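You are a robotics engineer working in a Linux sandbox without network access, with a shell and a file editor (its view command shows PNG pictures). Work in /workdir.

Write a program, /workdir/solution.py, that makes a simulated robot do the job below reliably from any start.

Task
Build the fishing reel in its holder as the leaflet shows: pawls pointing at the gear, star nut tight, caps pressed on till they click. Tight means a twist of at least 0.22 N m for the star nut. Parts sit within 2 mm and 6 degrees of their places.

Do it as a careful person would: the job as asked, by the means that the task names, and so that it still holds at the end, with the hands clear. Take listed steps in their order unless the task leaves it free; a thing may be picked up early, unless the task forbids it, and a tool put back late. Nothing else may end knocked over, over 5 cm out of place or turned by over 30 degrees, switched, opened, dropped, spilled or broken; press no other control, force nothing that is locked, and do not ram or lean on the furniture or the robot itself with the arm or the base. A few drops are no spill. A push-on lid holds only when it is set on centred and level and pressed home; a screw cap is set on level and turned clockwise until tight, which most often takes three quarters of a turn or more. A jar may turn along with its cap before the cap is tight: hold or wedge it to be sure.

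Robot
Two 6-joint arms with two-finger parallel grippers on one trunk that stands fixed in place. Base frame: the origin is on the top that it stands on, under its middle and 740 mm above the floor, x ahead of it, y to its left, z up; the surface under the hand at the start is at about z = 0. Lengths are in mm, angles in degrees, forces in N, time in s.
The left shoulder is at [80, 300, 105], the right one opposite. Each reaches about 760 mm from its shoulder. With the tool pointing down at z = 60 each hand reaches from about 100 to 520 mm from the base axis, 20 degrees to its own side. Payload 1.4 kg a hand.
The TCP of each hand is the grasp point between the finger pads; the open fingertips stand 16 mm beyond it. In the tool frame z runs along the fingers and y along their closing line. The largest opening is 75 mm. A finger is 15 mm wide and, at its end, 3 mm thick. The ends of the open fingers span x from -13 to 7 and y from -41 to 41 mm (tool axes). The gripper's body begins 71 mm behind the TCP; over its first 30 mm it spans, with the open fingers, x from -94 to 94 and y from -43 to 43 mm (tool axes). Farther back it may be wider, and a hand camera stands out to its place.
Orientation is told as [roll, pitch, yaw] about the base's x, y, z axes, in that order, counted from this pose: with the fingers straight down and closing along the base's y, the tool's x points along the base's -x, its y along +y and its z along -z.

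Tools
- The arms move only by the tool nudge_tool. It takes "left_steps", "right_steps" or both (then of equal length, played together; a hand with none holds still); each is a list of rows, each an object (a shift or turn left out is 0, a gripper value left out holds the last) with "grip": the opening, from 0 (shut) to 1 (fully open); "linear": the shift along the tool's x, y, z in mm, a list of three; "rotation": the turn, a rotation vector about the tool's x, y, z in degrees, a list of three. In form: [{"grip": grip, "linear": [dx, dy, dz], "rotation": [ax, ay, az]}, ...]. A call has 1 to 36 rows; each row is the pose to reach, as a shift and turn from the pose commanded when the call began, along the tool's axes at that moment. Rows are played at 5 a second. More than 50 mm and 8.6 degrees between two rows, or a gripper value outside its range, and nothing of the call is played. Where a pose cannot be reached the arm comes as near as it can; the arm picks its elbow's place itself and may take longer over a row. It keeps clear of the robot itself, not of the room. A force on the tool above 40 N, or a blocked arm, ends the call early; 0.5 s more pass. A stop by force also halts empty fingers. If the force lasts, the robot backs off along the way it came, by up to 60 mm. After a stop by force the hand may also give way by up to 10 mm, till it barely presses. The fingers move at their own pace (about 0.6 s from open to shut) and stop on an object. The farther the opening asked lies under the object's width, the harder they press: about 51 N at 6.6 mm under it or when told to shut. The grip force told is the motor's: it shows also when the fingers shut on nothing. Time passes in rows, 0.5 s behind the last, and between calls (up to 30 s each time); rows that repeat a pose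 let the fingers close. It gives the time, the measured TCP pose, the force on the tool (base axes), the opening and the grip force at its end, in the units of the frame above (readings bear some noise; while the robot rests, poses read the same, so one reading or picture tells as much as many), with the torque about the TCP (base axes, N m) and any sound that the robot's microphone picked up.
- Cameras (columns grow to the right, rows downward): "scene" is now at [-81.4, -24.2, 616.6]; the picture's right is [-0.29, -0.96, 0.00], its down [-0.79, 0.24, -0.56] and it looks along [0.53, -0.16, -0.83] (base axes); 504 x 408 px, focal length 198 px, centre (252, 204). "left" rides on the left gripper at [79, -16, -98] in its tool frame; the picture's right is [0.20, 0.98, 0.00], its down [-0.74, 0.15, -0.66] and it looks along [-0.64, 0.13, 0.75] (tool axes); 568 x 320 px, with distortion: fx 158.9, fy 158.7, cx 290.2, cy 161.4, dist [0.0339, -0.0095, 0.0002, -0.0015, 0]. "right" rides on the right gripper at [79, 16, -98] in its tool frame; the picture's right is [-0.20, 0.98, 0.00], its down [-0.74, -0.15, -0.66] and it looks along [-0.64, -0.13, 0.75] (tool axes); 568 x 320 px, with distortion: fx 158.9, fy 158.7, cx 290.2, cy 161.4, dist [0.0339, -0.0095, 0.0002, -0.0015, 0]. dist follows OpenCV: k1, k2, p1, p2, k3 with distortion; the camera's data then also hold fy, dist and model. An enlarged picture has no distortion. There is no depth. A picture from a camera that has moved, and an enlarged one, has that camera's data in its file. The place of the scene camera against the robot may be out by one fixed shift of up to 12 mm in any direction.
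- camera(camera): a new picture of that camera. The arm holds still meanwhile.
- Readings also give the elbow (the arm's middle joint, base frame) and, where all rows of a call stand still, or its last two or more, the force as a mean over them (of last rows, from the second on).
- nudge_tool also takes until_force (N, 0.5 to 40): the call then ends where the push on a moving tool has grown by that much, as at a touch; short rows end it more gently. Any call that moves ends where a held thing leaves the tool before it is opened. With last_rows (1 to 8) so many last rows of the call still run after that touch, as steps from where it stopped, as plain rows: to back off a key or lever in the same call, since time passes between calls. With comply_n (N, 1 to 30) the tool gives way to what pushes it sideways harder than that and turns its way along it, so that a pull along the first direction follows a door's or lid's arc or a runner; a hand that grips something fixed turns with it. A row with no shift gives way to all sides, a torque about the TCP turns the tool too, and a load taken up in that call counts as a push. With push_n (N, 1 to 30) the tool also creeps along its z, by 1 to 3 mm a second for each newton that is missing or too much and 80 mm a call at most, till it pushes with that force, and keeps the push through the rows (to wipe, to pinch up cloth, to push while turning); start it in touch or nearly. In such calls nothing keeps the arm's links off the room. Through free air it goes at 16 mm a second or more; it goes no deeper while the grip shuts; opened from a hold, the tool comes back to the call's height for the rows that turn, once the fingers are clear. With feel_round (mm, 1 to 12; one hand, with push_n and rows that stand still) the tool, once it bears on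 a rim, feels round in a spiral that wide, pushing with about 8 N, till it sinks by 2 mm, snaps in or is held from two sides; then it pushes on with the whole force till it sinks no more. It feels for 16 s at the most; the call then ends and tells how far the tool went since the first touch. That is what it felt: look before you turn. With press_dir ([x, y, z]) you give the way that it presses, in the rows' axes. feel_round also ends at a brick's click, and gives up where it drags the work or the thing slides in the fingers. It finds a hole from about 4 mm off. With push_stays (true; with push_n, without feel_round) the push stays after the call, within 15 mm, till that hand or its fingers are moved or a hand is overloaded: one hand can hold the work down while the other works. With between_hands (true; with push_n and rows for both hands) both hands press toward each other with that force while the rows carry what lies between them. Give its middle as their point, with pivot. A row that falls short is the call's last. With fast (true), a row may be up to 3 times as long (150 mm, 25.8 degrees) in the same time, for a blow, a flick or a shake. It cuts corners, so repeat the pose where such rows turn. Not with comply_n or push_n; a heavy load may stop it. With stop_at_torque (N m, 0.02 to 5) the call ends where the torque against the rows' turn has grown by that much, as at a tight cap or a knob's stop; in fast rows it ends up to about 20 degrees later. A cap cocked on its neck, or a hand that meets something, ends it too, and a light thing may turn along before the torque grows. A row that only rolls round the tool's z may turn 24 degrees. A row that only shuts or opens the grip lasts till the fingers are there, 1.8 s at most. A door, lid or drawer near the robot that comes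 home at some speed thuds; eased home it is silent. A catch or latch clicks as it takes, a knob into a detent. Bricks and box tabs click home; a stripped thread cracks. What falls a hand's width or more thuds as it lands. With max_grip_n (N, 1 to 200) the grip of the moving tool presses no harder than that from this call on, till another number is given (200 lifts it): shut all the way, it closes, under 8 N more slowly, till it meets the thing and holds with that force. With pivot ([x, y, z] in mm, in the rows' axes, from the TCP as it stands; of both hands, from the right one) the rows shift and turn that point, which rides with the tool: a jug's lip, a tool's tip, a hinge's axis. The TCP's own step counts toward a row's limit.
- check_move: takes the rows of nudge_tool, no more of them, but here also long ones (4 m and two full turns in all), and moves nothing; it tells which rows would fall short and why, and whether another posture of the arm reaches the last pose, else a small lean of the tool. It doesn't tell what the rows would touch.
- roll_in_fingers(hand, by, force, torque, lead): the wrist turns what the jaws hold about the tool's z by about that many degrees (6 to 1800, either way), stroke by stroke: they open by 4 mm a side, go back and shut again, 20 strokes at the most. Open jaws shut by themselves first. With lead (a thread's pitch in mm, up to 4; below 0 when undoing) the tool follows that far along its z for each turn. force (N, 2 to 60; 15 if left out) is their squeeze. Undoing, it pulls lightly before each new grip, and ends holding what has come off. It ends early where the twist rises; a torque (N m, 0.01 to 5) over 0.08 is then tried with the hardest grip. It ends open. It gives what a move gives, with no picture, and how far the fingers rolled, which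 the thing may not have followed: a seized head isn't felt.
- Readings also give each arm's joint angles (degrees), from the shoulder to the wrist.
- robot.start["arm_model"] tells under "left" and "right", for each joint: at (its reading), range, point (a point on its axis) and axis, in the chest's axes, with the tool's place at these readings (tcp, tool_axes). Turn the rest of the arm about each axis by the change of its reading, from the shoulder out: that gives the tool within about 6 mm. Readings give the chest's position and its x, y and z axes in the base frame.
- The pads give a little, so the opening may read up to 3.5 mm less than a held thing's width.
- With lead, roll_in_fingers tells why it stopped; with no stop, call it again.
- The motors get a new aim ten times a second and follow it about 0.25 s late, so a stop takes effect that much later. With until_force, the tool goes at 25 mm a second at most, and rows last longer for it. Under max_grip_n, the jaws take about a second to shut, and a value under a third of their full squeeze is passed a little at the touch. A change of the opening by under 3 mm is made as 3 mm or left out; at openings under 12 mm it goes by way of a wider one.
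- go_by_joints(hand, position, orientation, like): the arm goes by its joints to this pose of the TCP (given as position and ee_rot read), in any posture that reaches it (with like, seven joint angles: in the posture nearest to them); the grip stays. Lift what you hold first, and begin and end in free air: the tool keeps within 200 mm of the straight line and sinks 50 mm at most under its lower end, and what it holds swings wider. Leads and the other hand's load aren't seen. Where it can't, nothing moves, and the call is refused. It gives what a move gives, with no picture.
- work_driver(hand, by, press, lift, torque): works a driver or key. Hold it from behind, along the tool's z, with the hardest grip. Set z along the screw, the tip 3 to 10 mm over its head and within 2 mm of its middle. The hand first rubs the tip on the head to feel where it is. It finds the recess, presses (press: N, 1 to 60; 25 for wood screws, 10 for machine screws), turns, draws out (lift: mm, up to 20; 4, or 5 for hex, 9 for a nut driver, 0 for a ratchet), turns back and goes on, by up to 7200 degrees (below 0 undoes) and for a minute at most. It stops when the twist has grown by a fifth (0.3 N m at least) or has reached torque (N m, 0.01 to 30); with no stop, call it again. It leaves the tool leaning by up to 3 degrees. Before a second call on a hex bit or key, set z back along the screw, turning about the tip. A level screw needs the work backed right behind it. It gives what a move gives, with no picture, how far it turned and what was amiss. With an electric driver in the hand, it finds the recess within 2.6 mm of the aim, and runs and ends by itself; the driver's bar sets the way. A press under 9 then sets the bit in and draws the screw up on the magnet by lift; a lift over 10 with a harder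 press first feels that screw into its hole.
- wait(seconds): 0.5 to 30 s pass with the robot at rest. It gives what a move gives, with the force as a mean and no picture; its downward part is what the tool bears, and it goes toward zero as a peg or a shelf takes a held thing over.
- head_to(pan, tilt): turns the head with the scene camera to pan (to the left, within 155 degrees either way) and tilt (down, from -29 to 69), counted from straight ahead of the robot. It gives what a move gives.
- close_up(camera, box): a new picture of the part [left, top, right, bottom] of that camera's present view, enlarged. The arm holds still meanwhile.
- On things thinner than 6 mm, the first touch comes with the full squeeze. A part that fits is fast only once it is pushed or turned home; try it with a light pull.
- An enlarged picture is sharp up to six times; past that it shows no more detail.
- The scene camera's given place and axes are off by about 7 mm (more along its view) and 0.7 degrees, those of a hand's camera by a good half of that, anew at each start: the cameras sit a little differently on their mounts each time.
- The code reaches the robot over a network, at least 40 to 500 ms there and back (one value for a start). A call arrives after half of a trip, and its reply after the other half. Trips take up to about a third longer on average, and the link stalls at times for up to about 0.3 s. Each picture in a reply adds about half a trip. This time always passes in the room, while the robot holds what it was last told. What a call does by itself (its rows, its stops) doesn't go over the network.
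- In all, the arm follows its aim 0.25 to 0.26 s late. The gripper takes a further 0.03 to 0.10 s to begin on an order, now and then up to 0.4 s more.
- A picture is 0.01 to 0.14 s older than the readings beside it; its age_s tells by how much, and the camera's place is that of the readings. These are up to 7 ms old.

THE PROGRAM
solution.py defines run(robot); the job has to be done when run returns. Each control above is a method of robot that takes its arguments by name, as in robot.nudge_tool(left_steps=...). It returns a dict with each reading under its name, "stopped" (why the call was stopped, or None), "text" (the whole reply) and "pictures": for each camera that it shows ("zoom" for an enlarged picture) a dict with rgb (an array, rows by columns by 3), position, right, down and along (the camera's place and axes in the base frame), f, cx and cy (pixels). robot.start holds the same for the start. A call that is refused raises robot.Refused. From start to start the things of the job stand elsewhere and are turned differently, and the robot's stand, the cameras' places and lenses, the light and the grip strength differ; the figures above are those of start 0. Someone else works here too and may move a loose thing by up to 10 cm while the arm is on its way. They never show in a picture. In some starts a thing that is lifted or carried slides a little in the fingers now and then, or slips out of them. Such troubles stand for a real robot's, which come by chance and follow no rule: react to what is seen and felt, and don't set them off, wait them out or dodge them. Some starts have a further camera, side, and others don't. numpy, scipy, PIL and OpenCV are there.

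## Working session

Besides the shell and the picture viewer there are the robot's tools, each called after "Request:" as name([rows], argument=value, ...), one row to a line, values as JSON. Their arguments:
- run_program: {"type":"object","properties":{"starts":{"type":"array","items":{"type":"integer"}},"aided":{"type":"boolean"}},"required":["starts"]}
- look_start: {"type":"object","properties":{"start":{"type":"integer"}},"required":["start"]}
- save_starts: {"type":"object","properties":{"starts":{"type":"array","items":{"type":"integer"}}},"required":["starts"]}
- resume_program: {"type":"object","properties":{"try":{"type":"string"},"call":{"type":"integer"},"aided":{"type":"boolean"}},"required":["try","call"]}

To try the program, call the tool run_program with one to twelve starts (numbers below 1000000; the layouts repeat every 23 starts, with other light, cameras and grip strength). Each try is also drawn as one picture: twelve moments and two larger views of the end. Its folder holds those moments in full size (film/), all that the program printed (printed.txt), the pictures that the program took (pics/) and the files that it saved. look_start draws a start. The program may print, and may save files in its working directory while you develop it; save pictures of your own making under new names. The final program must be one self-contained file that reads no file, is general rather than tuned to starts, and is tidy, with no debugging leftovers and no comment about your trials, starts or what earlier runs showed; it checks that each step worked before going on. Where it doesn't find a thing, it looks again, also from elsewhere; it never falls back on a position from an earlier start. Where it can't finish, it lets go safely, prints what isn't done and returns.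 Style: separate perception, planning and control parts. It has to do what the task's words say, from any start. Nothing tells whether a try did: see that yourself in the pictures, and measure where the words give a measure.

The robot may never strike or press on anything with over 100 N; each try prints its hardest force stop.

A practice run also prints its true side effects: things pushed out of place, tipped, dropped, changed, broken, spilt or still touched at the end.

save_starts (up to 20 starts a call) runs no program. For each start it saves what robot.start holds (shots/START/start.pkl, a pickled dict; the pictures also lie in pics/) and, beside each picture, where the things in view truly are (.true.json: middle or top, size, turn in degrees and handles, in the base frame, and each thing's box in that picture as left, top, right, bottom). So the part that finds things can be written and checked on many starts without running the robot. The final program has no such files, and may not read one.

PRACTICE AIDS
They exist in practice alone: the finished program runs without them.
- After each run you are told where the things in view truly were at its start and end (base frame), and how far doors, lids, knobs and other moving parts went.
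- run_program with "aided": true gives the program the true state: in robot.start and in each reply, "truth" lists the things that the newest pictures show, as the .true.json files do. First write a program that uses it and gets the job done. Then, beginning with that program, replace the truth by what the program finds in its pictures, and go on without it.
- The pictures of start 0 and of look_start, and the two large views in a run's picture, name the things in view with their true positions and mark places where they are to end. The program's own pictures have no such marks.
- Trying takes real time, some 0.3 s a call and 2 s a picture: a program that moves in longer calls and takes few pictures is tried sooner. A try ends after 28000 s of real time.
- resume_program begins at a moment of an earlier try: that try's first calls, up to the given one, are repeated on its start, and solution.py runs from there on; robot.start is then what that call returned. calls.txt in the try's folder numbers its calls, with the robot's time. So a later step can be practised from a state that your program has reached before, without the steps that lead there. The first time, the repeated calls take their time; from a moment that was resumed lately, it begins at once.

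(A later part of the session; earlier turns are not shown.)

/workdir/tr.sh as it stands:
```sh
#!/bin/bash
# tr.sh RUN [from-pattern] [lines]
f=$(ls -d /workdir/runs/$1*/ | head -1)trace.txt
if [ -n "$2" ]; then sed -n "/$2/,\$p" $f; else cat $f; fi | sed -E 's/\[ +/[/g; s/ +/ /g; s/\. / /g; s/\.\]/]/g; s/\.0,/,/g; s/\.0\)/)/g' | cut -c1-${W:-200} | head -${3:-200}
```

```bash
cd /workdir && cat src/40_finding.py; cat dev/trace.py
```

```text
# ======================================================================================================
# Perception: finding the things on the table
# ======================================================================================================

TABLE, BLUE, RED, WARM, DARK, PLAIN, UNSEEN = range(7)
TABLE_GREEN = np.array([102.0, 128.0, 96.0], np.float32)
PAINTS = {name: np.array([0, *weights, 0], np.float32) for name, weights in {
    "blue": (1, 0, 0, 0.3, 0.3), "red": (0, 1, 0.2, 0.3, 0.3), "brass": (0, 0.3, 1, 0.7, 0.7),
    "steel": (0.2, 0, 0.7, 0.9, 1), "sealed": (1, 0, 0.7, 0.9, 1), "black": (0.2, 0, 0.2, 1, 0.8),
    "ivory": (0, 0, 1, 0.3, 0.9), "wood": (0, 0.4, 1, 0.3, 0.3), "paper": (0.2, 0.5, 0.5, 0, 1)}.items()}
ON_TABLE = Doubt(spread((30, 30, 2), (0.3, 0.3, 20)))


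def sort_colours(view):
    """Tells for each pixel whether it shows the green table, and if not, roughly which colour it has."""
    smooth = cv2.GaussianBlur(view.rgb.astype(np.float32), (0, 0), 1.0) + 6
    coarse = smooth[::4, ::4]
    ground = view.on_plane(np.dstack(np.meshgrid(*(np.arange(0, n, 4) for n in view.size))), 0)
    green = (coarse[..., 1] > np.maximum(1.06 * coarse[..., 0], 1.03 * coarse[..., 2])) & (coarse[..., 1] > 35)
    green &= view.filled[::4, ::4] & (np.hypot(ground[..., 0] - 250, ground[..., 1]) < 700)
    if green.sum() > 50:
        smooth *= TABLE_GREEN / np.median(coarse[green], 0)
    red, green, blue = cv2.split(smooth)
    usual = np.log(TABLE_GREEN[[0, 2]] / TABLE_GREEN[1])
    hue = np.log(np.dstack([red, blue]) / green[..., None]) / (usual @ usual)
    along, across = hue @ usual, hue @ np.array([usual[1], -usual[0]])
    washed_out = green > 1.5 * cv2.blur(green, (41, 41))
    table = (along > np.where(washed_out, 0.9, 0.38)) & (along < 2.5) & (np.abs(across) < 0.3 + 0.15 * along)
    tests = [~view.filled, table, (blue > 1.25 * red) & (blue > 1.05 * green),
             (red > 1.25 * green) & (red - green > 2.5 * (green - blue)) & (red > 45),
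             smooth.max(2) < 58, (red > 1.3 * blue) & (red > 0.9 * green)]
    return np.select(tests, [UNSEEN, TABLE, BLUE, RED, DARK, WARM], PLAIN).astype(np.uint8)


def painted_share(view, kind, pose):
    """How well the colours fit that a view shows where a thing would be."""
    part = view.around(pose(kind.shape.corners), 50, 2.0)
    colours = sort_colours(part)[silhouette(part, kind.shape, pose) > 0]
    colours = colours[(colours != TABLE) & (colours != UNSEEN)]
    return float(PAINTS[kind.paint][colours].mean()) if len(colours) else 0.0


def silhouette(view, shape, pose, margin=0.0, gap=0.0, mask=None):
    """The pixels that a shape covers, with a margin in pixels and a gap in mm around it."""
    mask = np.zeros(view.filled.shape, np.uint8) if mask is None else mask
    for piece in shape.pieces:
        points = pose(piece)
        points = points[(points - view.pose.p) @ view.pose.axis > 10]
        if len(points) > 2:
            hull = cv2.convexHull(np.round(np.clip(view.project(points), -20000, 20000)).astype(np.int32))
            cv2.fillConvexPoly(mask, hull, 1)
            border = margin + gap * view.f / max(norm(points.mean(0) - view.pose.p), 80.0)
            if border:
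                cv2.polylines(mask, [hull], True, 1, 2 * math.ceil(border))
    return mask


def set_on_feet(view):
    """Corrects the place of a scene camera by the robot's own feet in its picture."""
    coarse, fine = (view.around(FEET.corners, 70, finest) for finest in (0.6, 1.5))
    doubt = Doubt(spread(12, 0.8), about=view.pose.p)
    tries = slide_search(coarse, FEET, [Pose()], 70, slack=1.5)
    fits = [refine([coarse], FEET, pose, Pose(), doubt, widths=(4, 2, 1.2)) for pose in tries]
    if fits:
        fit = refine([fine], FEET, max(fits, key=lambda fit: fit.score).pose, Pose(), doubt, widths=(2, 1.2))
        if fit.score > 0.4 and fit.count > 40:
            return view.seen_from(fit.pose.inverse() @ view.pose)
    return view


def best_turn(view, shape, pose, others):
    """The turn about its own axis that lays a shape's marks on the most edges."""
    def suits(turn):
        turned = pose @ Pose(R=rot_z(turn))
        _, pixels, normals, weights = view.outline(shape.marks, turned, 4.0, [(shape, turned), *others])
        if len(pixels) < 6:
            return 0.0
        return weights @ match_edges(*view.edge_peaks(pixels, normals, 4), 0 * weights, 1.8)[1] / (weights.sum() + 10)
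    return max(np.arange(-90, 90, 2.5), key=lambda turn: suits(turn) + 0.03 * (turn == 0))


def locate(view, shape, poses, reach, doubt, others=(), expected=None, finest=3.0):
    """The best fit of a shape near some poses: first on a coarse copy of the view, then on a fine one."""
    corners = np.concatenate([pose(shape.corners) for pose in poses[::1 + len(poses) // 6]])
    scale = min(1.6, 50 / shape.radius) * (2 if reach < 8 else 1)
    coarse, fine = (view.around(corners, reach + 4, k) for k in (scale, min(finest, 45 * finest / shape.radius)))
    tries = slide_search(coarse, shape, poses, reach, others, 1 + 2 * (len(poses) > 1 or expected is not None),
                         1.0 if shape.radius < 30 else 2.0)
    fits = [refine([coarse], shape, pose, expected or pose, doubt, others, (2.5, 1.5, 1.0), 3.0) for pose in tries]
    if not fits:
        return Fit(poses[0], 0.0, 0.0)
    best = max(fits, key=lambda fit: fit.score * math.sqrt(fit.count)).pose
    turn = Pose(R=rot_z(best_turn(coarse, shape, best, others) if shape.marks else 0))
    return refine([fine], shape, best @ turn, (expected or best) @ turn, doubt, others, (2.0, 1.4, 1.0), 3.0)


def place_upright(view, kind, point, reach, others=(), yaws=None):
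    yaws = kind.yaws(min(20.0, 800 / kind.shape.radius)) if yaws is None else yaws
    return locate(view, kind.shape, [Pose(point, rot_z(yaw)) for yaw in yaws], reach, ON_TABLE, others)


class Sighting:
    """Something seen in one view: for each kind that it might be, a pose and how well that suits (0 to 1)."""

    def __init__(self, guesses):
        self.guesses = guesses
        self.kind = max(guesses, key=lambda kind: guesses[kind][0])
        self.merit, self.pose = guesses[self.kind]


class Finder:
    """Explains a view thing by thing, the large ones first."""

    def __init__(self, view):
        self.view, self.colours = view, sort_colours(view)
        self.explained = np.zeros(view.filled.shape, np.uint8)
        self.known = []
        for shape, pose in view.blockers:
            self.colours[silhouette(view, shape, pose, 0.012 * view.f) > 0] = UNSEEN

    def explain(self, shape, pose, gap=2.0):
        silhouette(self.view, shape, pose, 1.5, gap, self.explained)
        self.known.append((shape, pose))

    def from_above(self, grid):
        """The colours that points show."""
        pixels = self.view.project(grid)
        return np.where(self.view.contains(pixels) & ((grid - self.view.pose.p) @ self.view.pose.axis > 1),
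                        self.view.sample(self.colours, pixels), UNSEEN)

    def paint_share(self, kind, pose):
        colours = self.colours[(silhouette(self.view, kind.shape, pose) > 0) & (self.explained == 0)]
        colours = colours[(colours != TABLE) & (colours != UNSEEN)]
        return float(PAINTS[kind.paint][colours].mean()) if len(colours) else 0.0

    def judge(self, kind, fit):
        """How well a fit suits, by its edges, its colours and how much of it is seen."""
        top = fit.pose.raised(min(kind.shape.height, 16.0))(0.6 * kind.shape.radius * round_directions(12))
        seen = np.mean(self.from_above(top) != UNSEEN)
        return Sighting({kind: (fit.score * self.paint_share(kind, fit.pose) * min(1.0, 0.3 + seen), fit.pose)})

    def leaflet(self):
        """Looks for a leaning white board with table in front of it."""
        def rows(across):
            return np.array([(x, -97 + share * (97 + LEAFLET_TOP), 265 * share) for x in across for share in shares(4)[:, 0]])
        face, beside = rows(np.linspace(-195, 195, 7)), rows((-230, 230))
        front = np.array([(x, -112, 0) for x in np.linspace(-195, 195, 7)])
        places = np.array(list(itertools.product(range(100, 1000, 20), range(-700, 700, 20), [0])), float)
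        best = (0.0, places[0], 0)
        for yaw in range(-170, 0, 5):
            near = places[np.mean(self.from_above(places[:, None] + front @ rot_z(-yaw)) == TABLE, 1) > 0.25]
            near = near[PAINTS["paper"][self.from_above(near[:, None] + face[::4] @ rot_z(-yaw))].mean(1) > 0.2]
            on, off = (PAINTS["paper"][self.from_above(near[:, None] + points @ rot_z(-yaw))].mean(1)
                       for points in (face, beside))
            merit = on - 0.3 * off + 0.3 * np.mean(self.from_above(near[:, None] + front @ rot_z(-yaw)) == TABLE, 1)
            if len(near) and merit.max() > best[0]:
                best = (float(merit.max()), near[merit.argmax()], yaw)
        fit = place_upright(self.view, LEAFLET, best[1], 35, yaws=best[2] + np.arange(-6, 7, 2))
        return Sighting({LEAFLET: (fit.score * min(best[0], 1.0), fit.pose)})

    def large(self, kind, middle, reach):
        """Looks for a large thing by its colour and then by its outline."""
        radius = LARGE_KINDS[kind]
        steps = np.arange(-reach - 2 * radius, reach + 2 * radius, 4.0)
        grid = np.dstack(np.meshgrid(middle[0] + steps, middle[1] + steps, [min(kind.shape.height, 16.0)]))
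        colours = self.from_above(grid)
        paint = np.where(self.view.sample(self.explained, self.view.project(grid)), 0, PAINTS[kind.paint][colours])
        inner, outer = (cv2.GaussianBlur(paint, (0, 0), k * radius / 4) for k in (0.45, 1.1))
        merit = (inner - 0.6 * outer) * (cv2.GaussianBlur((colours == TABLE).astype(np.float32), (0, 0), radius / 4) > 0.15)
        tops = np.argwhere((merit == ndimage.maximum_filter(merit, int(radius / 4))) & (merit > 0.18))
        tops = sorted(tops, key=lambda top: -merit[top[0], top[1]])[:4]
        fits = [place_upright(self.view, kind, flat(grid[row, column]), 0.6 * radius, self.known) for row, column in tops]
        return max((self.judge(kind, fit) for fit in fits), key=lambda found: found.merit, default=None)

    def blobs(self):
        """Unexplained patches of a small part's size that have table around them: middle and pixels of each."""
        foreign = (self.colours != TABLE) & (self.colours != UNSEEN) & (self.explained == 0)
        foreign = cv2.morphologyEx(foreign.astype(np.uint8), cv2.MORPH_CLOSE, np.ones((3, 3), np.uint8))
        _, labels, boxes, middles = cv2.connectedComponentsWithStats(foreign)
        found = []
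        for label in 1 + np.flatnonzero(boxes[1:, 4] > 12):
            left, top, width, height, area = boxes[label]
            point = self.view.on_plane(middles[label], 8)
            scale = self.view.scale(point)
            if not 30 < area / scale ** 2 < 4500 or max(width, height) > 130 * scale or norm(point) > 1100:
                continue
            circle = middles[label] + (0.6 * max(width, height) + 3 * scale) * round_directions(24)[:, :2]
            around = self.view.sample(self.colours, circle)
            if np.mean(around == TABLE) > 0.3 and np.mean(around == UNSEEN) < 0.2:
                pixels = np.argwhere(labels[top:top + height, left:left + width] == label)[:, ::-1] + [left, top]
                found.append((middles[label], pixels))
        return sorted(found, key=lambda blob: -len(blob[1]))

    def identify(self, pixels, kinds):
        """Tries each kind on a patch."""
        guesses = {}
        for kind in kinds:
            paint = float(PAINTS[kind.paint][self.view.sample(self.colours, pixels)].mean())
            point = self.view.on_plane(pixels.mean(0), 0.75 * kind.shape.height)
            scale = self.view.scale(point)
            span = np.ptp(pixels, axis=0).max() / scale
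            if paint < 0.35 or span < 0.7 * kind.shape.radius:
                continue
            others = [(shape, pose) for shape, pose in self.known if norm(pose.p - point) < shape.radius + 2 * shape.height]
            fit = place_upright(self.view, kind, flat(point), 6 + 0.3 * span, others)
            part = self.view.around(fit.pose(kind.shape.corners), 2)
            inside = pixels + part.centre - self.view.centre
            covered = part.contains(inside) & (part.sample(silhouette(part, kind.shape, fit.pose, 1.5), inside) > 0)
            if covered.any() and fit.count > 8:
                paint = float(PAINTS[kind.paint][self.view.sample(self.colours, pixels[covered])].mean())
                guesses[kind] = (fit.score * paint * covered.mean() ** 0.5, fit.pose)
        return Sighting(guesses) if guesses else None

    def small(self, kinds, wanted=lambda point: True):
        """All small things at places that are wanted."""
        found, tried = [], set()
        for _ in range(2):
            for middle, pixels in self.blobs():
                pixels = pixels[self.view.sample(self.explained, pixels) == 0]
                mark = (len(pixels), *np.round(middle))
                if mark not in tried and len(pixels) > 12 and wanted(self.view.on_plane(middle, 8)):
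                    tried.add(mark)
                    sighting = self.identify(pixels, kinds)
                    if sighting and sighting.merit > 0.3:
                        found.append(sighting)
                        self.explain(sighting.kind.shape, sighting.pose)
        return found
# ---- dev tracing ----
import pickle,time,os,traceback
np.set_printoptions(precision=1,suppress=True,linewidth=200)
_T=open('trace.txt','w');_N=[0];_B=[None];_RT=[0]
def T(*a): _T.write(f'{_RT[0]:6.1f} '+' '.join(f'{x:.2f}' if isinstance(x,float) else str(x) for x in a)+'\n');_T.flush()
def _pack(v): return dict(png=cv2.imencode('.jpg',v.rgb[:,:,::-1],[1,96,cv2.IMWRITE_JPEG_SAMPLING_FACTOR,cv2.IMWRITE_JPEG_SAMPLING_FACTOR_444])[1],filled=cv2.imencode('.png',v.filled.astype('u1'))[1],f=v.f,centre=v.centre,pose=(v.pose.p,v.pose.R))
def _shot(tag,view,items,**kw):
    _N[0]+=1;os.makedirs('dbg',exist_ok=True)
    e=_pack(view);e.update(tag=tag,t=_RT[0],items=[(k.name,p.p,p.R) for k,p in items],**kw);pickle.dump(e,open(f'dbg/{_N[0]:04d}.pkl','wb'));return f'#{_N[0]}'
def _things(sc): return [(t.kind.name,t.pose.p,t.pose.R,t.state,t.merit) for t in sc.things]
def _wrap(cls,name):
    def deco(f):
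        old=getattr(cls,name);setattr(cls,name,lambda *a,**k:f(old,*a,**k));return f
    return deco
@_wrap(Posture,'note')
def _(old,s,r): _RT[0]=r['t'];old(s,r)
@_wrap(Arm,'note')
def _(old,s,r):
    old(s,r);x=r['text']
    for l in x.split('\n'):
        if not(l.startswith(('left_','right_','chest','head ','t:','left joints allow','right joints allow')) or not l.strip()): T('  TEXT',l[:260])
    if r['stopped']: T('  STOPPED',r['stopped'])
@_wrap(HandEye,'follow')
def _(old,s,view,thing,others=(),*a,**k):
    t0=s.posture.tool;p0=thing.pose;L=[];g=globals();lo=g['locate']
    g['locate']=lambda *a,**k:(L.append(lo(*a,**k)),L[-1])[1]
    try: f=old(s,view,thing,others,*a,**k)
    finally: g['locate']=lo
    t1=s.posture.tool
    n=_shot('follow',view,[(thing.kind,t0.inverse()@L[0].pose)],gap=s.posture.gap,tool=(t1.p,t1.R),read=s.posture.read,side=s.posture.linkage.side,things=_things(_B[0].scene))
    T('  follow',n,thing.kind.name,'ok' if f else 'FAIL',L[0].score,int(L[0].count),'tool',t1.p-t0.p,rotation_vector(t1.R@t0.R.T),'thing',(thing.pose.p-p0.p)[:2],round(wrap(thing.pose.yaw-p0.yaw),1));return f
@_wrap(HandEye,'held')
def _(old,s,view,kind,exp,*a):
    f=old(s,view,kind,exp,*a);n=_shot('held',view,[(kind,f.pose)],gap=s.posture.gap)
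    T('  held',n,kind.name,f.score,'gap',s.posture.gap,'d',f.pose.p-exp.p,rotation_vector(f.pose.R@exp.R.T));return f
@_wrap(HandEye,'calibrate')
def _(old,s): r=old(s);T('calib',r,s.mount.p);return r
@_wrap(HandEye,'look_round')
def _(old,s,sc,*a,**k):
    V=[];ov=s.view;s.view=lambda *a:(V.append(ov(*a)),V[-1])[1]
    try: r=old(s,sc,*a,**k)
    finally: del s.view
    t=s.posture.tool;n=V[0] and _shot('round',V[0],[(x.kind,t.inverse()@x.pose) for x in r],gap=s.posture.gap,tool=(t.p,t.R))
    T(' round',n,[f'{x.kind.name} {x.merit:.2f} {x.pose.p[:2]}' for x in r],'err',s.posture.errors);return r
@_wrap(Scene,'survey')
def _(old,s,v):
    t=time.process_time();old(s,v);n=_shot('survey',v,[],qs={a.side:a.posture.read for a in _B[0].arms});T('survey',n,time.process_time()-t,len(s.things))
@_wrap(Bench,'survey')
def _(old,s): old(s);T('scene',[f'{x.kind.name[:9]} {x.merit:.2f} {x.pose.p[:2].astype(int)}' for x in s.scene.things])
@_wrap(Bench,'__init__')
def _(old,s,r): _B[0]=s;old(s,r)
@_wrap(Bench,'pick')
def _(old,s,arm,t,g): T('PICK',arm.side,t.kind.name,t.pose.p,'r',int(arm.linkage.reach_to(t.pose.p)),'way',int(wrap(g.way+t.pose.yaw-arm.linkage.direction_to(t.pose.p))),'lean',g.lean,'spare',g.spare);return old(s,arm,t,g)
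@_wrap(Builder,'best_plan')
def _(old,s,t,seat):
    r=old(s,t,seat)
    if t in s.scene.things: T(' plan',t.kind.name,r and (r[0].side,round(r[1],1),r[2].lean))
    return r
@_wrap(Bench,'set_down')
def _(old,s,arm,p,*a): T('SET_DOWN',arm.side,p.p);return old(s,arm,p,*a)
@_wrap(Arm,'slide')
def _(old,s,tool,*a,**k):
    d=tool.p-s.tool.p;r=old(s,tool,*a,**k);P=(0,0,16)
    T('   slide',d,'miss',s.tool(P)-tool(P),round(s.tool.turn_to(tool),1),'F',np.array(s.reply[s.side+'_force']),*(['load z',s.load.pose.p[2]] if s.load else ['tip z',lowest_point(hand_shape(20),s.tool)[2]]),*(['push',s.push] if s.push else []));return r
@_wrap(Arm,'travel')
def _(old,s,st,*a,**k): T(' travel',s.side,[s.posture.tool_at(q).p.astype(int).tolist() for q in st]);return old(s,st,*a,**k)
@_wrap(Builder,'measure')
def _(old,s,arm,seat,thing):
    r=old(s,arm,seat,thing);v,b,fits=s.last;n=_shot('measure',v,[(thing.kind,b.pose)])
    T(' MEASURE',n,thing.kind.name,b.score,int(b.count),r and (r.p,round(r.yaw,1),round(r.tilt,1)),'rival',max([f.score for f in fits if abs(f.pose.p[2]-b.pose.p[2])>2 and f.count>.3*b.count]+[0.]));return r
@_wrap(Arm,'swing')
def _(old,s,t,ab,an,*a):
    r=old(s,t,ab,an,*a)
    if s.load: T('  swing',an,'z',s.load.pose.p[2],'xy',(s.load.pose.p-ab)[:2],'ft',s.twist,'gap',s.gap)
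    return r
@_wrap(Posture,'felt')
def _(old,s,p,h): T('  felt',p[2]-h);old(s,p,h)
@_wrap(Arm,'close')
def _(old,s,f): old(s,f);T('  closed',s.gap,s.reply[s.side+'_finger_force'])
@_wrap(Builder,'fit')
def _(old,s,seat):
    pickle.dump(_state(s),open(f'state{SEATS.index(seat)}.pkl','wb'))
    T('==== FIT',SEATS.index(seat),seat.kind.name,'call',s.robot.n,'cpu',int(time.process_time()));return old(s,seat)
def _state(s):
    return dict(things=[(t.kind.name,t.pose.p,t.pose.R,t.state,{k.name:v for k,v in t.merits.items()},t.unsure) for t in s.scene.things],maps=(s.scene.bare,s.scene.foreign,s.scene.searched),n=s.robot.n,
      arms=[(a.aim,a.trail,a.posture.errors,a.posture.covariance,a.eye.mount.p,a.eye.mount.R,a.posture.first_covariance) for a in s.arms])
_TR={}
def _truth(tr):
    for t in (tr['things'] if isinstance(tr,dict) else tr):
        key=t['name'];v=(tuple(t.get('centre',t.get('top',()))),t.get('yaw'),*(['tilt',t['tilt']] if t.get('tilt') else []))
        if key not in _TR: _TR[key]=[];_TR.setdefault('first',T('TRUTH0',t) or 1)
        if v not in _TR[key]:
            if _RT[0]>0: T('      TRUTH',key,*v)
            _TR[key].append(v)
class _Robot:
    def __init__(s,r): s._r=r;s.n=0;s.start=r.start;s.Refused=r.Refused
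    def __getattr__(s,k):
        f=getattr(s._r,k)
        def g(**kw):
            s.n+=1;r=f(**kw)
            if r.get('truth'): _truth(r['truth'])
            return r
        return g
_print=print
def print(*a): T('PRINT',*a);_print(f'{_RT[0]:.0f}',*a)
_run=run
_RESUME=None
def _resume(robot,k,st):
    r=robot.wait(seconds=0.5);r['pictures']={n:robot.camera(camera=n)['pictures'][n] for n in('scene','left','right')}
    robot.start=r;robot.n+=st['n'];b=Builder(robot);K={k.name:k for k in globals().values() if isinstance(k,Kind)}
    for nm,p,R,state,m,u in st['things']:
        t=Thing(K[nm],Pose(p,R),{K[a]:v for a,v in m.items()},u);t.state=state;b.scene.things.append(t)
    b.scene.bare,b.scene.foreign,b.scene.searched=st['maps'];b.scene.map_clutter()
    for a,x in zip(b.arms,st['arms']):
        a.aim,a.trail,a.posture.errors,a.posture.covariance=x[:4];a.eye.mount=Pose(*x[4:6]);a.posture.first_covariance=x[6]
    _hook(b,k,st)
def _hook(b,k,st):
    try:
        for seat in SEATS[k:]: b.fit(seat)
    except Stuck as e: print('not done:',e)
def run(robot):
    try: _resume(_Robot(robot),*_RESUME) if _RESUME else _run(_Robot(robot))
    except Exception: print(traceback.format_exc()[-900:])
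    T('END cpu',time.process_time())
```

```bash
cd /workdir && cat src/10_geometry.py | sed -n 1,122p | grep -v '^\s*$' && sed -n 1,140p src/30_vision.py | grep -E 'def |class |"""' && grep -E 'def |class |"""' src/20_solids.py src/15_kinematics.py -h && cat ed.py res.py
```

```text
# ======================================================================================================
# Geometry
# ======================================================================================================
UP = np.array([0.0, 0.0, 1.0])
TOOL_DOWN = np.diag([-1.0, 1.0, -1.0])
def norm(v):
    return float(np.linalg.norm(v))
def unit(v):
    v = np.asarray(v, float)
    return v / np.maximum(np.linalg.norm(v, axis=-1, keepdims=True), 1e-12)
def wrap(angle, period=360.0):
    return (angle + period / 2) % period - period / 2
def bearing_of(v):
    return math.degrees(math.atan2(v[1], v[0]))
def heading(angle):
    return np.array([math.cos(math.radians(angle)), math.sin(math.radians(angle)), 0.0])
def flat(v):
    return np.array([v[0], v[1], 0.0])
def rotation(vector):
    return cv2.Rodrigues(np.radians(np.asarray(vector, float)))[0]
def rotation_vector(matrix):
    axis = np.array([matrix[2, 1] - matrix[1, 2], matrix[0, 2] - matrix[2, 0], matrix[1, 0] - matrix[0, 1]]) / 2
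    sine, cosine = norm(axis), (np.trace(matrix) - 1) / 2
    if sine < 1e-4 and cosine < 0:
        return np.degrees(cv2.Rodrigues(matrix)[0].ravel())
    return unit(axis) * math.degrees(math.atan2(sine, cosine))
def rot_x(a):
    c, s = math.cos(math.radians(a)), math.sin(math.radians(a))
    return np.array([[1, 0, 0], [0, c, -s], [0, s, c]])
def rot_y(a):
    c, s = math.cos(math.radians(a)), math.sin(math.radians(a))
    return np.array([[c, 0, s], [0, 1, 0], [-s, 0, c]])
def rot_z(a):
    c, s = math.cos(math.radians(a)), math.sin(math.radians(a))
    return np.array([[c, -s, 0], [s, c, 0], [0, 0, 1]])
def angle_between(a, b):
    return math.degrees(math.atan2(norm(np.cross(a, b)), float(np.dot(a, b))))
def turn_onto(a, b):
    """The shortest turn that takes the direction a to the direction b."""
    return rotation(unit(np.cross(a, b)) * angle_between(a, b))
class Pose:
    """A place and an orientation; also the map from its own frame to the frame that it is told in."""
    def __init__(self, p=(0, 0, 0), R=None):
        self.p = np.array(p, float)
        self.R = np.eye(3) if R is None else np.array(R, float)
    @staticmethod
    def upright(x, y, z=0.0, yaw=0.0):
        return Pose((x, y, z), rot_z(yaw))
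    def __matmul__(self, other):
        return Pose(self.p + self.R @ other.p, self.R @ other.R)
    def __call__(self, points):
        return np.asarray(points, float) @ self.R.T + self.p
    def inverse(self):
        return Pose(-self.R.T @ self.p, self.R.T)
    def shifted(self, by):
        return Pose(self.p + by, self.R)
    def raised(self, by):
        return Pose(self.p + by * UP, self.R)
    def turned(self, R, about=None):
        about = self.p if about is None else about
        return Pose(about + R @ (self.p - about), R @ self.R)
    def toward(self, other, share):
        turn = rotation_vector(other.R @ self.R.T)
        return Pose(self.p + share * (other.p - self.p), rotation(share * turn) @ self.R)
    def turn_to(self, other):
        return norm(rotation_vector(other.R @ self.R.T))
    @property
    def axis(self):
        return self.R[:, 2]
    @property
    def tilt(self):
        return angle_between(self.axis, UP)
    @property
    def yaw(self):
        return bearing_of(turn_onto(self.axis, UP) @ self.R[:, 0])
    def levelled(self):
        return Pose(self.p, rot_z(self.yaw))
class View:
    """A picture without distortion, with its camera. The camera's pose may be told in any frame.
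    """
    def __init__(self, rgb, f, centre, pose, blockers=(), filled=None):
    def stitched(pictures, pose, blockers=()):
        """One view from enlarged pictures that were taken from one place, with their exposures made alike."""
    def around(self, points, margin, finest=None):
        """The part of the view that shows some points with a margin (mm), at most so many pixels to the mm."""
    def shrunk(self, factor):
    def seen_from(self, pose):
        """The same picture, with another idea of where its camera was."""
    def moved(self, by):
        """The same view, told in another frame."""
    def sample(self, image, pixels):
    def project(self, points):
    def rays(self, pixels):
    def on_plane(self, pixels, z):
    def scale(self, point):
        """Pixels to the millimetre at a point."""
    def contains(self, pixels, margin=0):
    def tones(self):
        """The picture with its dark tones spread, so that edges count alike in light and shade."""
    def grain(self):
    def edge_maps(self):
        """For each edge direction, how clearly an edge of that direction runs through each pixel."""
    def outline(self, shape, pose, spacing=5.0, others=()):
        """The edges of a shape that this view shows: points, pixels, normals in the picture, weights."""
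    def edge_peaks(self, pixels, normals, reach, count=4):
        """Along each normal, where the clearest edges lie and how clear they are (0 to 1)."""
def shares(n):
def round_directions(n, over=360.0, start=0.0):
def span_in_slab(start, step, low, high):
    """Along rays, the stretch over which one coordinate lies between two values."""
def span_in_circle(start, step, radius):
    """Along rays, the stretch that lies within an upright cylinder about the origin."""
class Lathe:
    """A turned solid. Its wall and its bore are lists of (radius, z) from below.
    """
    def __init__(self, wall, bore=(), rings=(), at=(0, 0), rounded=0.0, weight=1.0):
    def edges(self, eye, spacing, counts):
    def hides(self, points, rays):
    def pieces(self):
        """Convex pieces, each as its corner points."""
    def distances(self, points):
    def cloud(self, spacing):
        """Points on the surface."""
class Block:
    """A convex solid between two polygons with the same number of corners."""
    def __init__(self, bottom, top, weight=1.0, show="top sides bottom"):
    def prism(polygon, z0, z1, **options):
    def box(x0, x1, y0, y1, z0, z1, **options):
    def edges(self, eye, spacing, counts):
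    def hides(self, points, rays):
    def pieces(self):
    def distances(self, points):
    def cloud(self, spacing):
class Bar(Block):
    """A box with rounded edges. What shows of it is its outline and the border of its flat top."""
    def __init__(self, x0, x1, y0, y1, z0, z1, rounded, weight=1.0):
    def edges(self, eye, spacing, counts):
class Capsule:
    """A rod with round ends. It shows no edges; it only stands in the way."""
    def __init__(self, a, b, radius):
    def hides(self, points, rays):
    def distances(self, points):
    def pieces(self):
    def cloud(self, spacing):
class Lines:
    """Edges that belong to no solid of their own."""
    def __init__(self, path, closed=False, weight=1.0):
    def edges(self, eye, spacing, counts):
    def hides(self, points, rays):
    def pieces(self):
    def distances(self, points):
    def cloud(self, spacing):
def line_samples(lines, spacing, counts, weight):
class Counts:
    def of(self, wanted, least):
class Shape:
    """Solids in one frame. The origin is under the thing, on its main axis, and z points up.
    """
    def __init__(self, solids, marks=None):
    def cloud(self):
    def distances(self, points):
        """How far points are from the shape, at the least."""
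    def edges(self, eye, spacing, counts=Counts()):
        """Points on the edges, the edges' directions there, and how much each point counts."""
    def hides(self, points, eye):
def tool_axes(direction, lean=0.0, roll=0.0):
    """Fingers down with the camera looking along a compass direction, then leant that way, then rolled."""
class Linkage:
    """One arm. Its joints: turn, shoulder, elbow, wrist pitch, wrist swing, wrist roll."""
    def __init__(self, side):
    def chain(self, q):
        """The shoulder, elbow, pitch and wrist points, and the tool's pose."""
    def links(self, q):
        """The arm from the shoulder to the back of the hand, as rods."""
    def tool(self, q):
    def solve(self, pose):
        """Joint angles for a pose, and by how much the arm is too short for it."""
    def twist(self, q, point):
        """The shift (mm) of a point on the tool, and the tool's turn, for a degree of each joint."""
    def reach_to(self, point):
    def direction_to(self, point):
def sub(f,a,b,n=1):
    f=f if '/' in f else __import__('glob').glob(f'/workdir/src/{f}*')[0]
    s=open(f).read();assert a in s,(f,a);open(f,'w').write(s.replace(a,b) if n==0 else s.replace(a,b,n))
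def between(f,a,b,new):
    "replace from a up to (not including) b"
    f=f if '/' in f else __import__('glob').glob(f'/workdir/src/{f}*')[0]
    s=open(f).read();i=s.index(a);j=s.index(b,i+1) if b else len(s);open(f,'w').write(s[:i]+new+s[j:])
import sys,glob,pickle,base64,zlib,os
run,k=sys.argv[1],int(sys.argv[2]);d=glob.glob(f'runs/{run}*')[0];b=open(f'{d}/state{k}.pkl','rb').read()
open('dev/resume.py','w').write(f"import base64,zlib\n_RESUME=({k},pickle.loads(zlib.decompress(base64.b64decode({base64.b64encode(zlib.compress(b))!r}))))\n")
os.system('./mk.sh dev/trace.py dev/resume.py '+' '.join(sys.argv[3:]));print('try',d.split('/')[-1],'call',pickle.loads(b)['n'])
```

```bash
cd /workdir && ls runs | tail -8 && W=220 ./tr.sh 024_start8 "FIT 3" 60 | tail -32; cat dig.py; grep -n "left the\|leaves\|no longer" runs/024_start8/calls.txt | head
```

```text
022_start24
023_start24
024_start19
024_start24
024_start28
024_start3
024_start6
024_start8
 246.2 ==== FIT 3 gear call 200 cpu 59
 246.2 plan gear ('right', np.float64(2.5), 17)
 246.2 travel right [[163, -106, 79], [286, 122, 79]]
 253.2 follow #80 line guard ok 0.55 33 tool [-0.5 -2.3 -1.1] [-0.5 0.2 -0.1] thing [-0.5 3.8] 0.60
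 253.2 follow #81 gear ok 0.58 181 tool [-0.2 -0 -0.5] [-0 0 -0] thing [3.5 2.8] 0.40
 253.2 round #82 ['line guard 0.61 [311.1 234.3]', 'gear 0.59 [306 155.7]'] err [-1.3 1.3 -0.5 0.1 2.4 -4 -4.9 -1.6 3.2]
 253.2 plan gear ('right', np.float64(2.5), 17)
 253.2 PICK right gear [306 155.7 0 ] r 517 way 9 lean 17 spare 6.00
 253.2 travel right [[304, 152, 36]]
 256.0 follow #83 gear ok 0.56 427 tool [0 0.5 -0.6] [0 0 -0] thing [0.4 -2.4] -0.20
 258.1 slide [-0.4 -1.8 -8.1] miss [1.2 -1.6 -1.2] 0.20 F [1.7 3.1 0.2] tip z 11.73
 258.1 follow #84 gear ok 0.53 451 tool [-0.1 0.1 -0.9] [-0 0 -0] thing [0.1 0 ] -0.00
 259.6 slide [-1 1.6 -6.9] miss [-1.6 -0.8 -3.4] 0.30 F [1.3 3.1 1.5] tip z 0.62
 260.7 slide [1.6 0.8 -3.1] miss [-0.5 -1.4 2.5] 0.30 F [-1 -1.9 2.3] tip z 0.02
 260.7 felt 0.00
 261.8 TRUTH ratchet gear (307, 153, 5) -97.00 tilt 1
 263.3 closed 34.90 49.90
 263.3 TRUTH ratchet gear (306, 151, 13) -97.00 tilt 1
 264.8 slide [0 0 12] miss [-0.9 -1.6 -3.7] 0.40 F [-1.6 -3 -1.6] load z 8.27
 264.8 held #85 gear 0.46 gap 34.90 d [1.2 0.1 -1.5] [-0.2 -1.2 -0.8]
 264.8 travel right [[300, 140, 96], [282, -183, 147]]
 264.8 TRUTH ratchet gear (307, 153, 5) -93.00
 267.5 TEXT stopped in row 4 (right hand): the held thing left the tool; the commanded pose is now the measured one
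 267.5 STOPPED stopped in row 4 (right hand): the held thing left the tool; the commanded pose is now the measured one
 267.5 PRINT again: the arm was stopped on its way
 267.5 PRINT not done: the arm was stopped on its way
 267.5 END cpu 62.03
import sys,glob,re,numpy as np
# stat.py RUN : per-start digest
for d in sorted(glob.glob(f'runs/{sys.argv[1]}*')):
    L=open(d+'/trace.txt').read().split('\n');print('==',d[5:],end=' ');first=False;out=[];fit=''
    for l in L:
        l=re.sub(r'\s+',' ',l.replace('[ ','[')).strip()
        if '==== FIT' in l: fit=l.split()[3]
        if 'closed' in l: first=True
        m=re.search(r'held (#\d+) (.*?) ([\d.]+) gap ([\d.]+) d \[(.*?)\] \[(.*?)\]',l)
        if m:
            dd=np.array(m[5].split(),float);r=np.array(m[6].split(),float)
            if float(m[3])<.35 or np.linalg.norm(dd)>(3 if first else .7) or np.linalg.norm(r[:2])>(3 if first else 1.2): out.append(f'{fit}: '+l)
            first=False
        if re.search('PRINT|TEXT|DRAG|SET_DOWN|PRESS|TURN|RECOVER',l): out.append(f'{fit}: '+l[:int(sys.argv[2]) if len(sys.argv)>2 else 130])
    print('last fit',fit,L[-2][:30]);[print('  ',o) for o in out]
```

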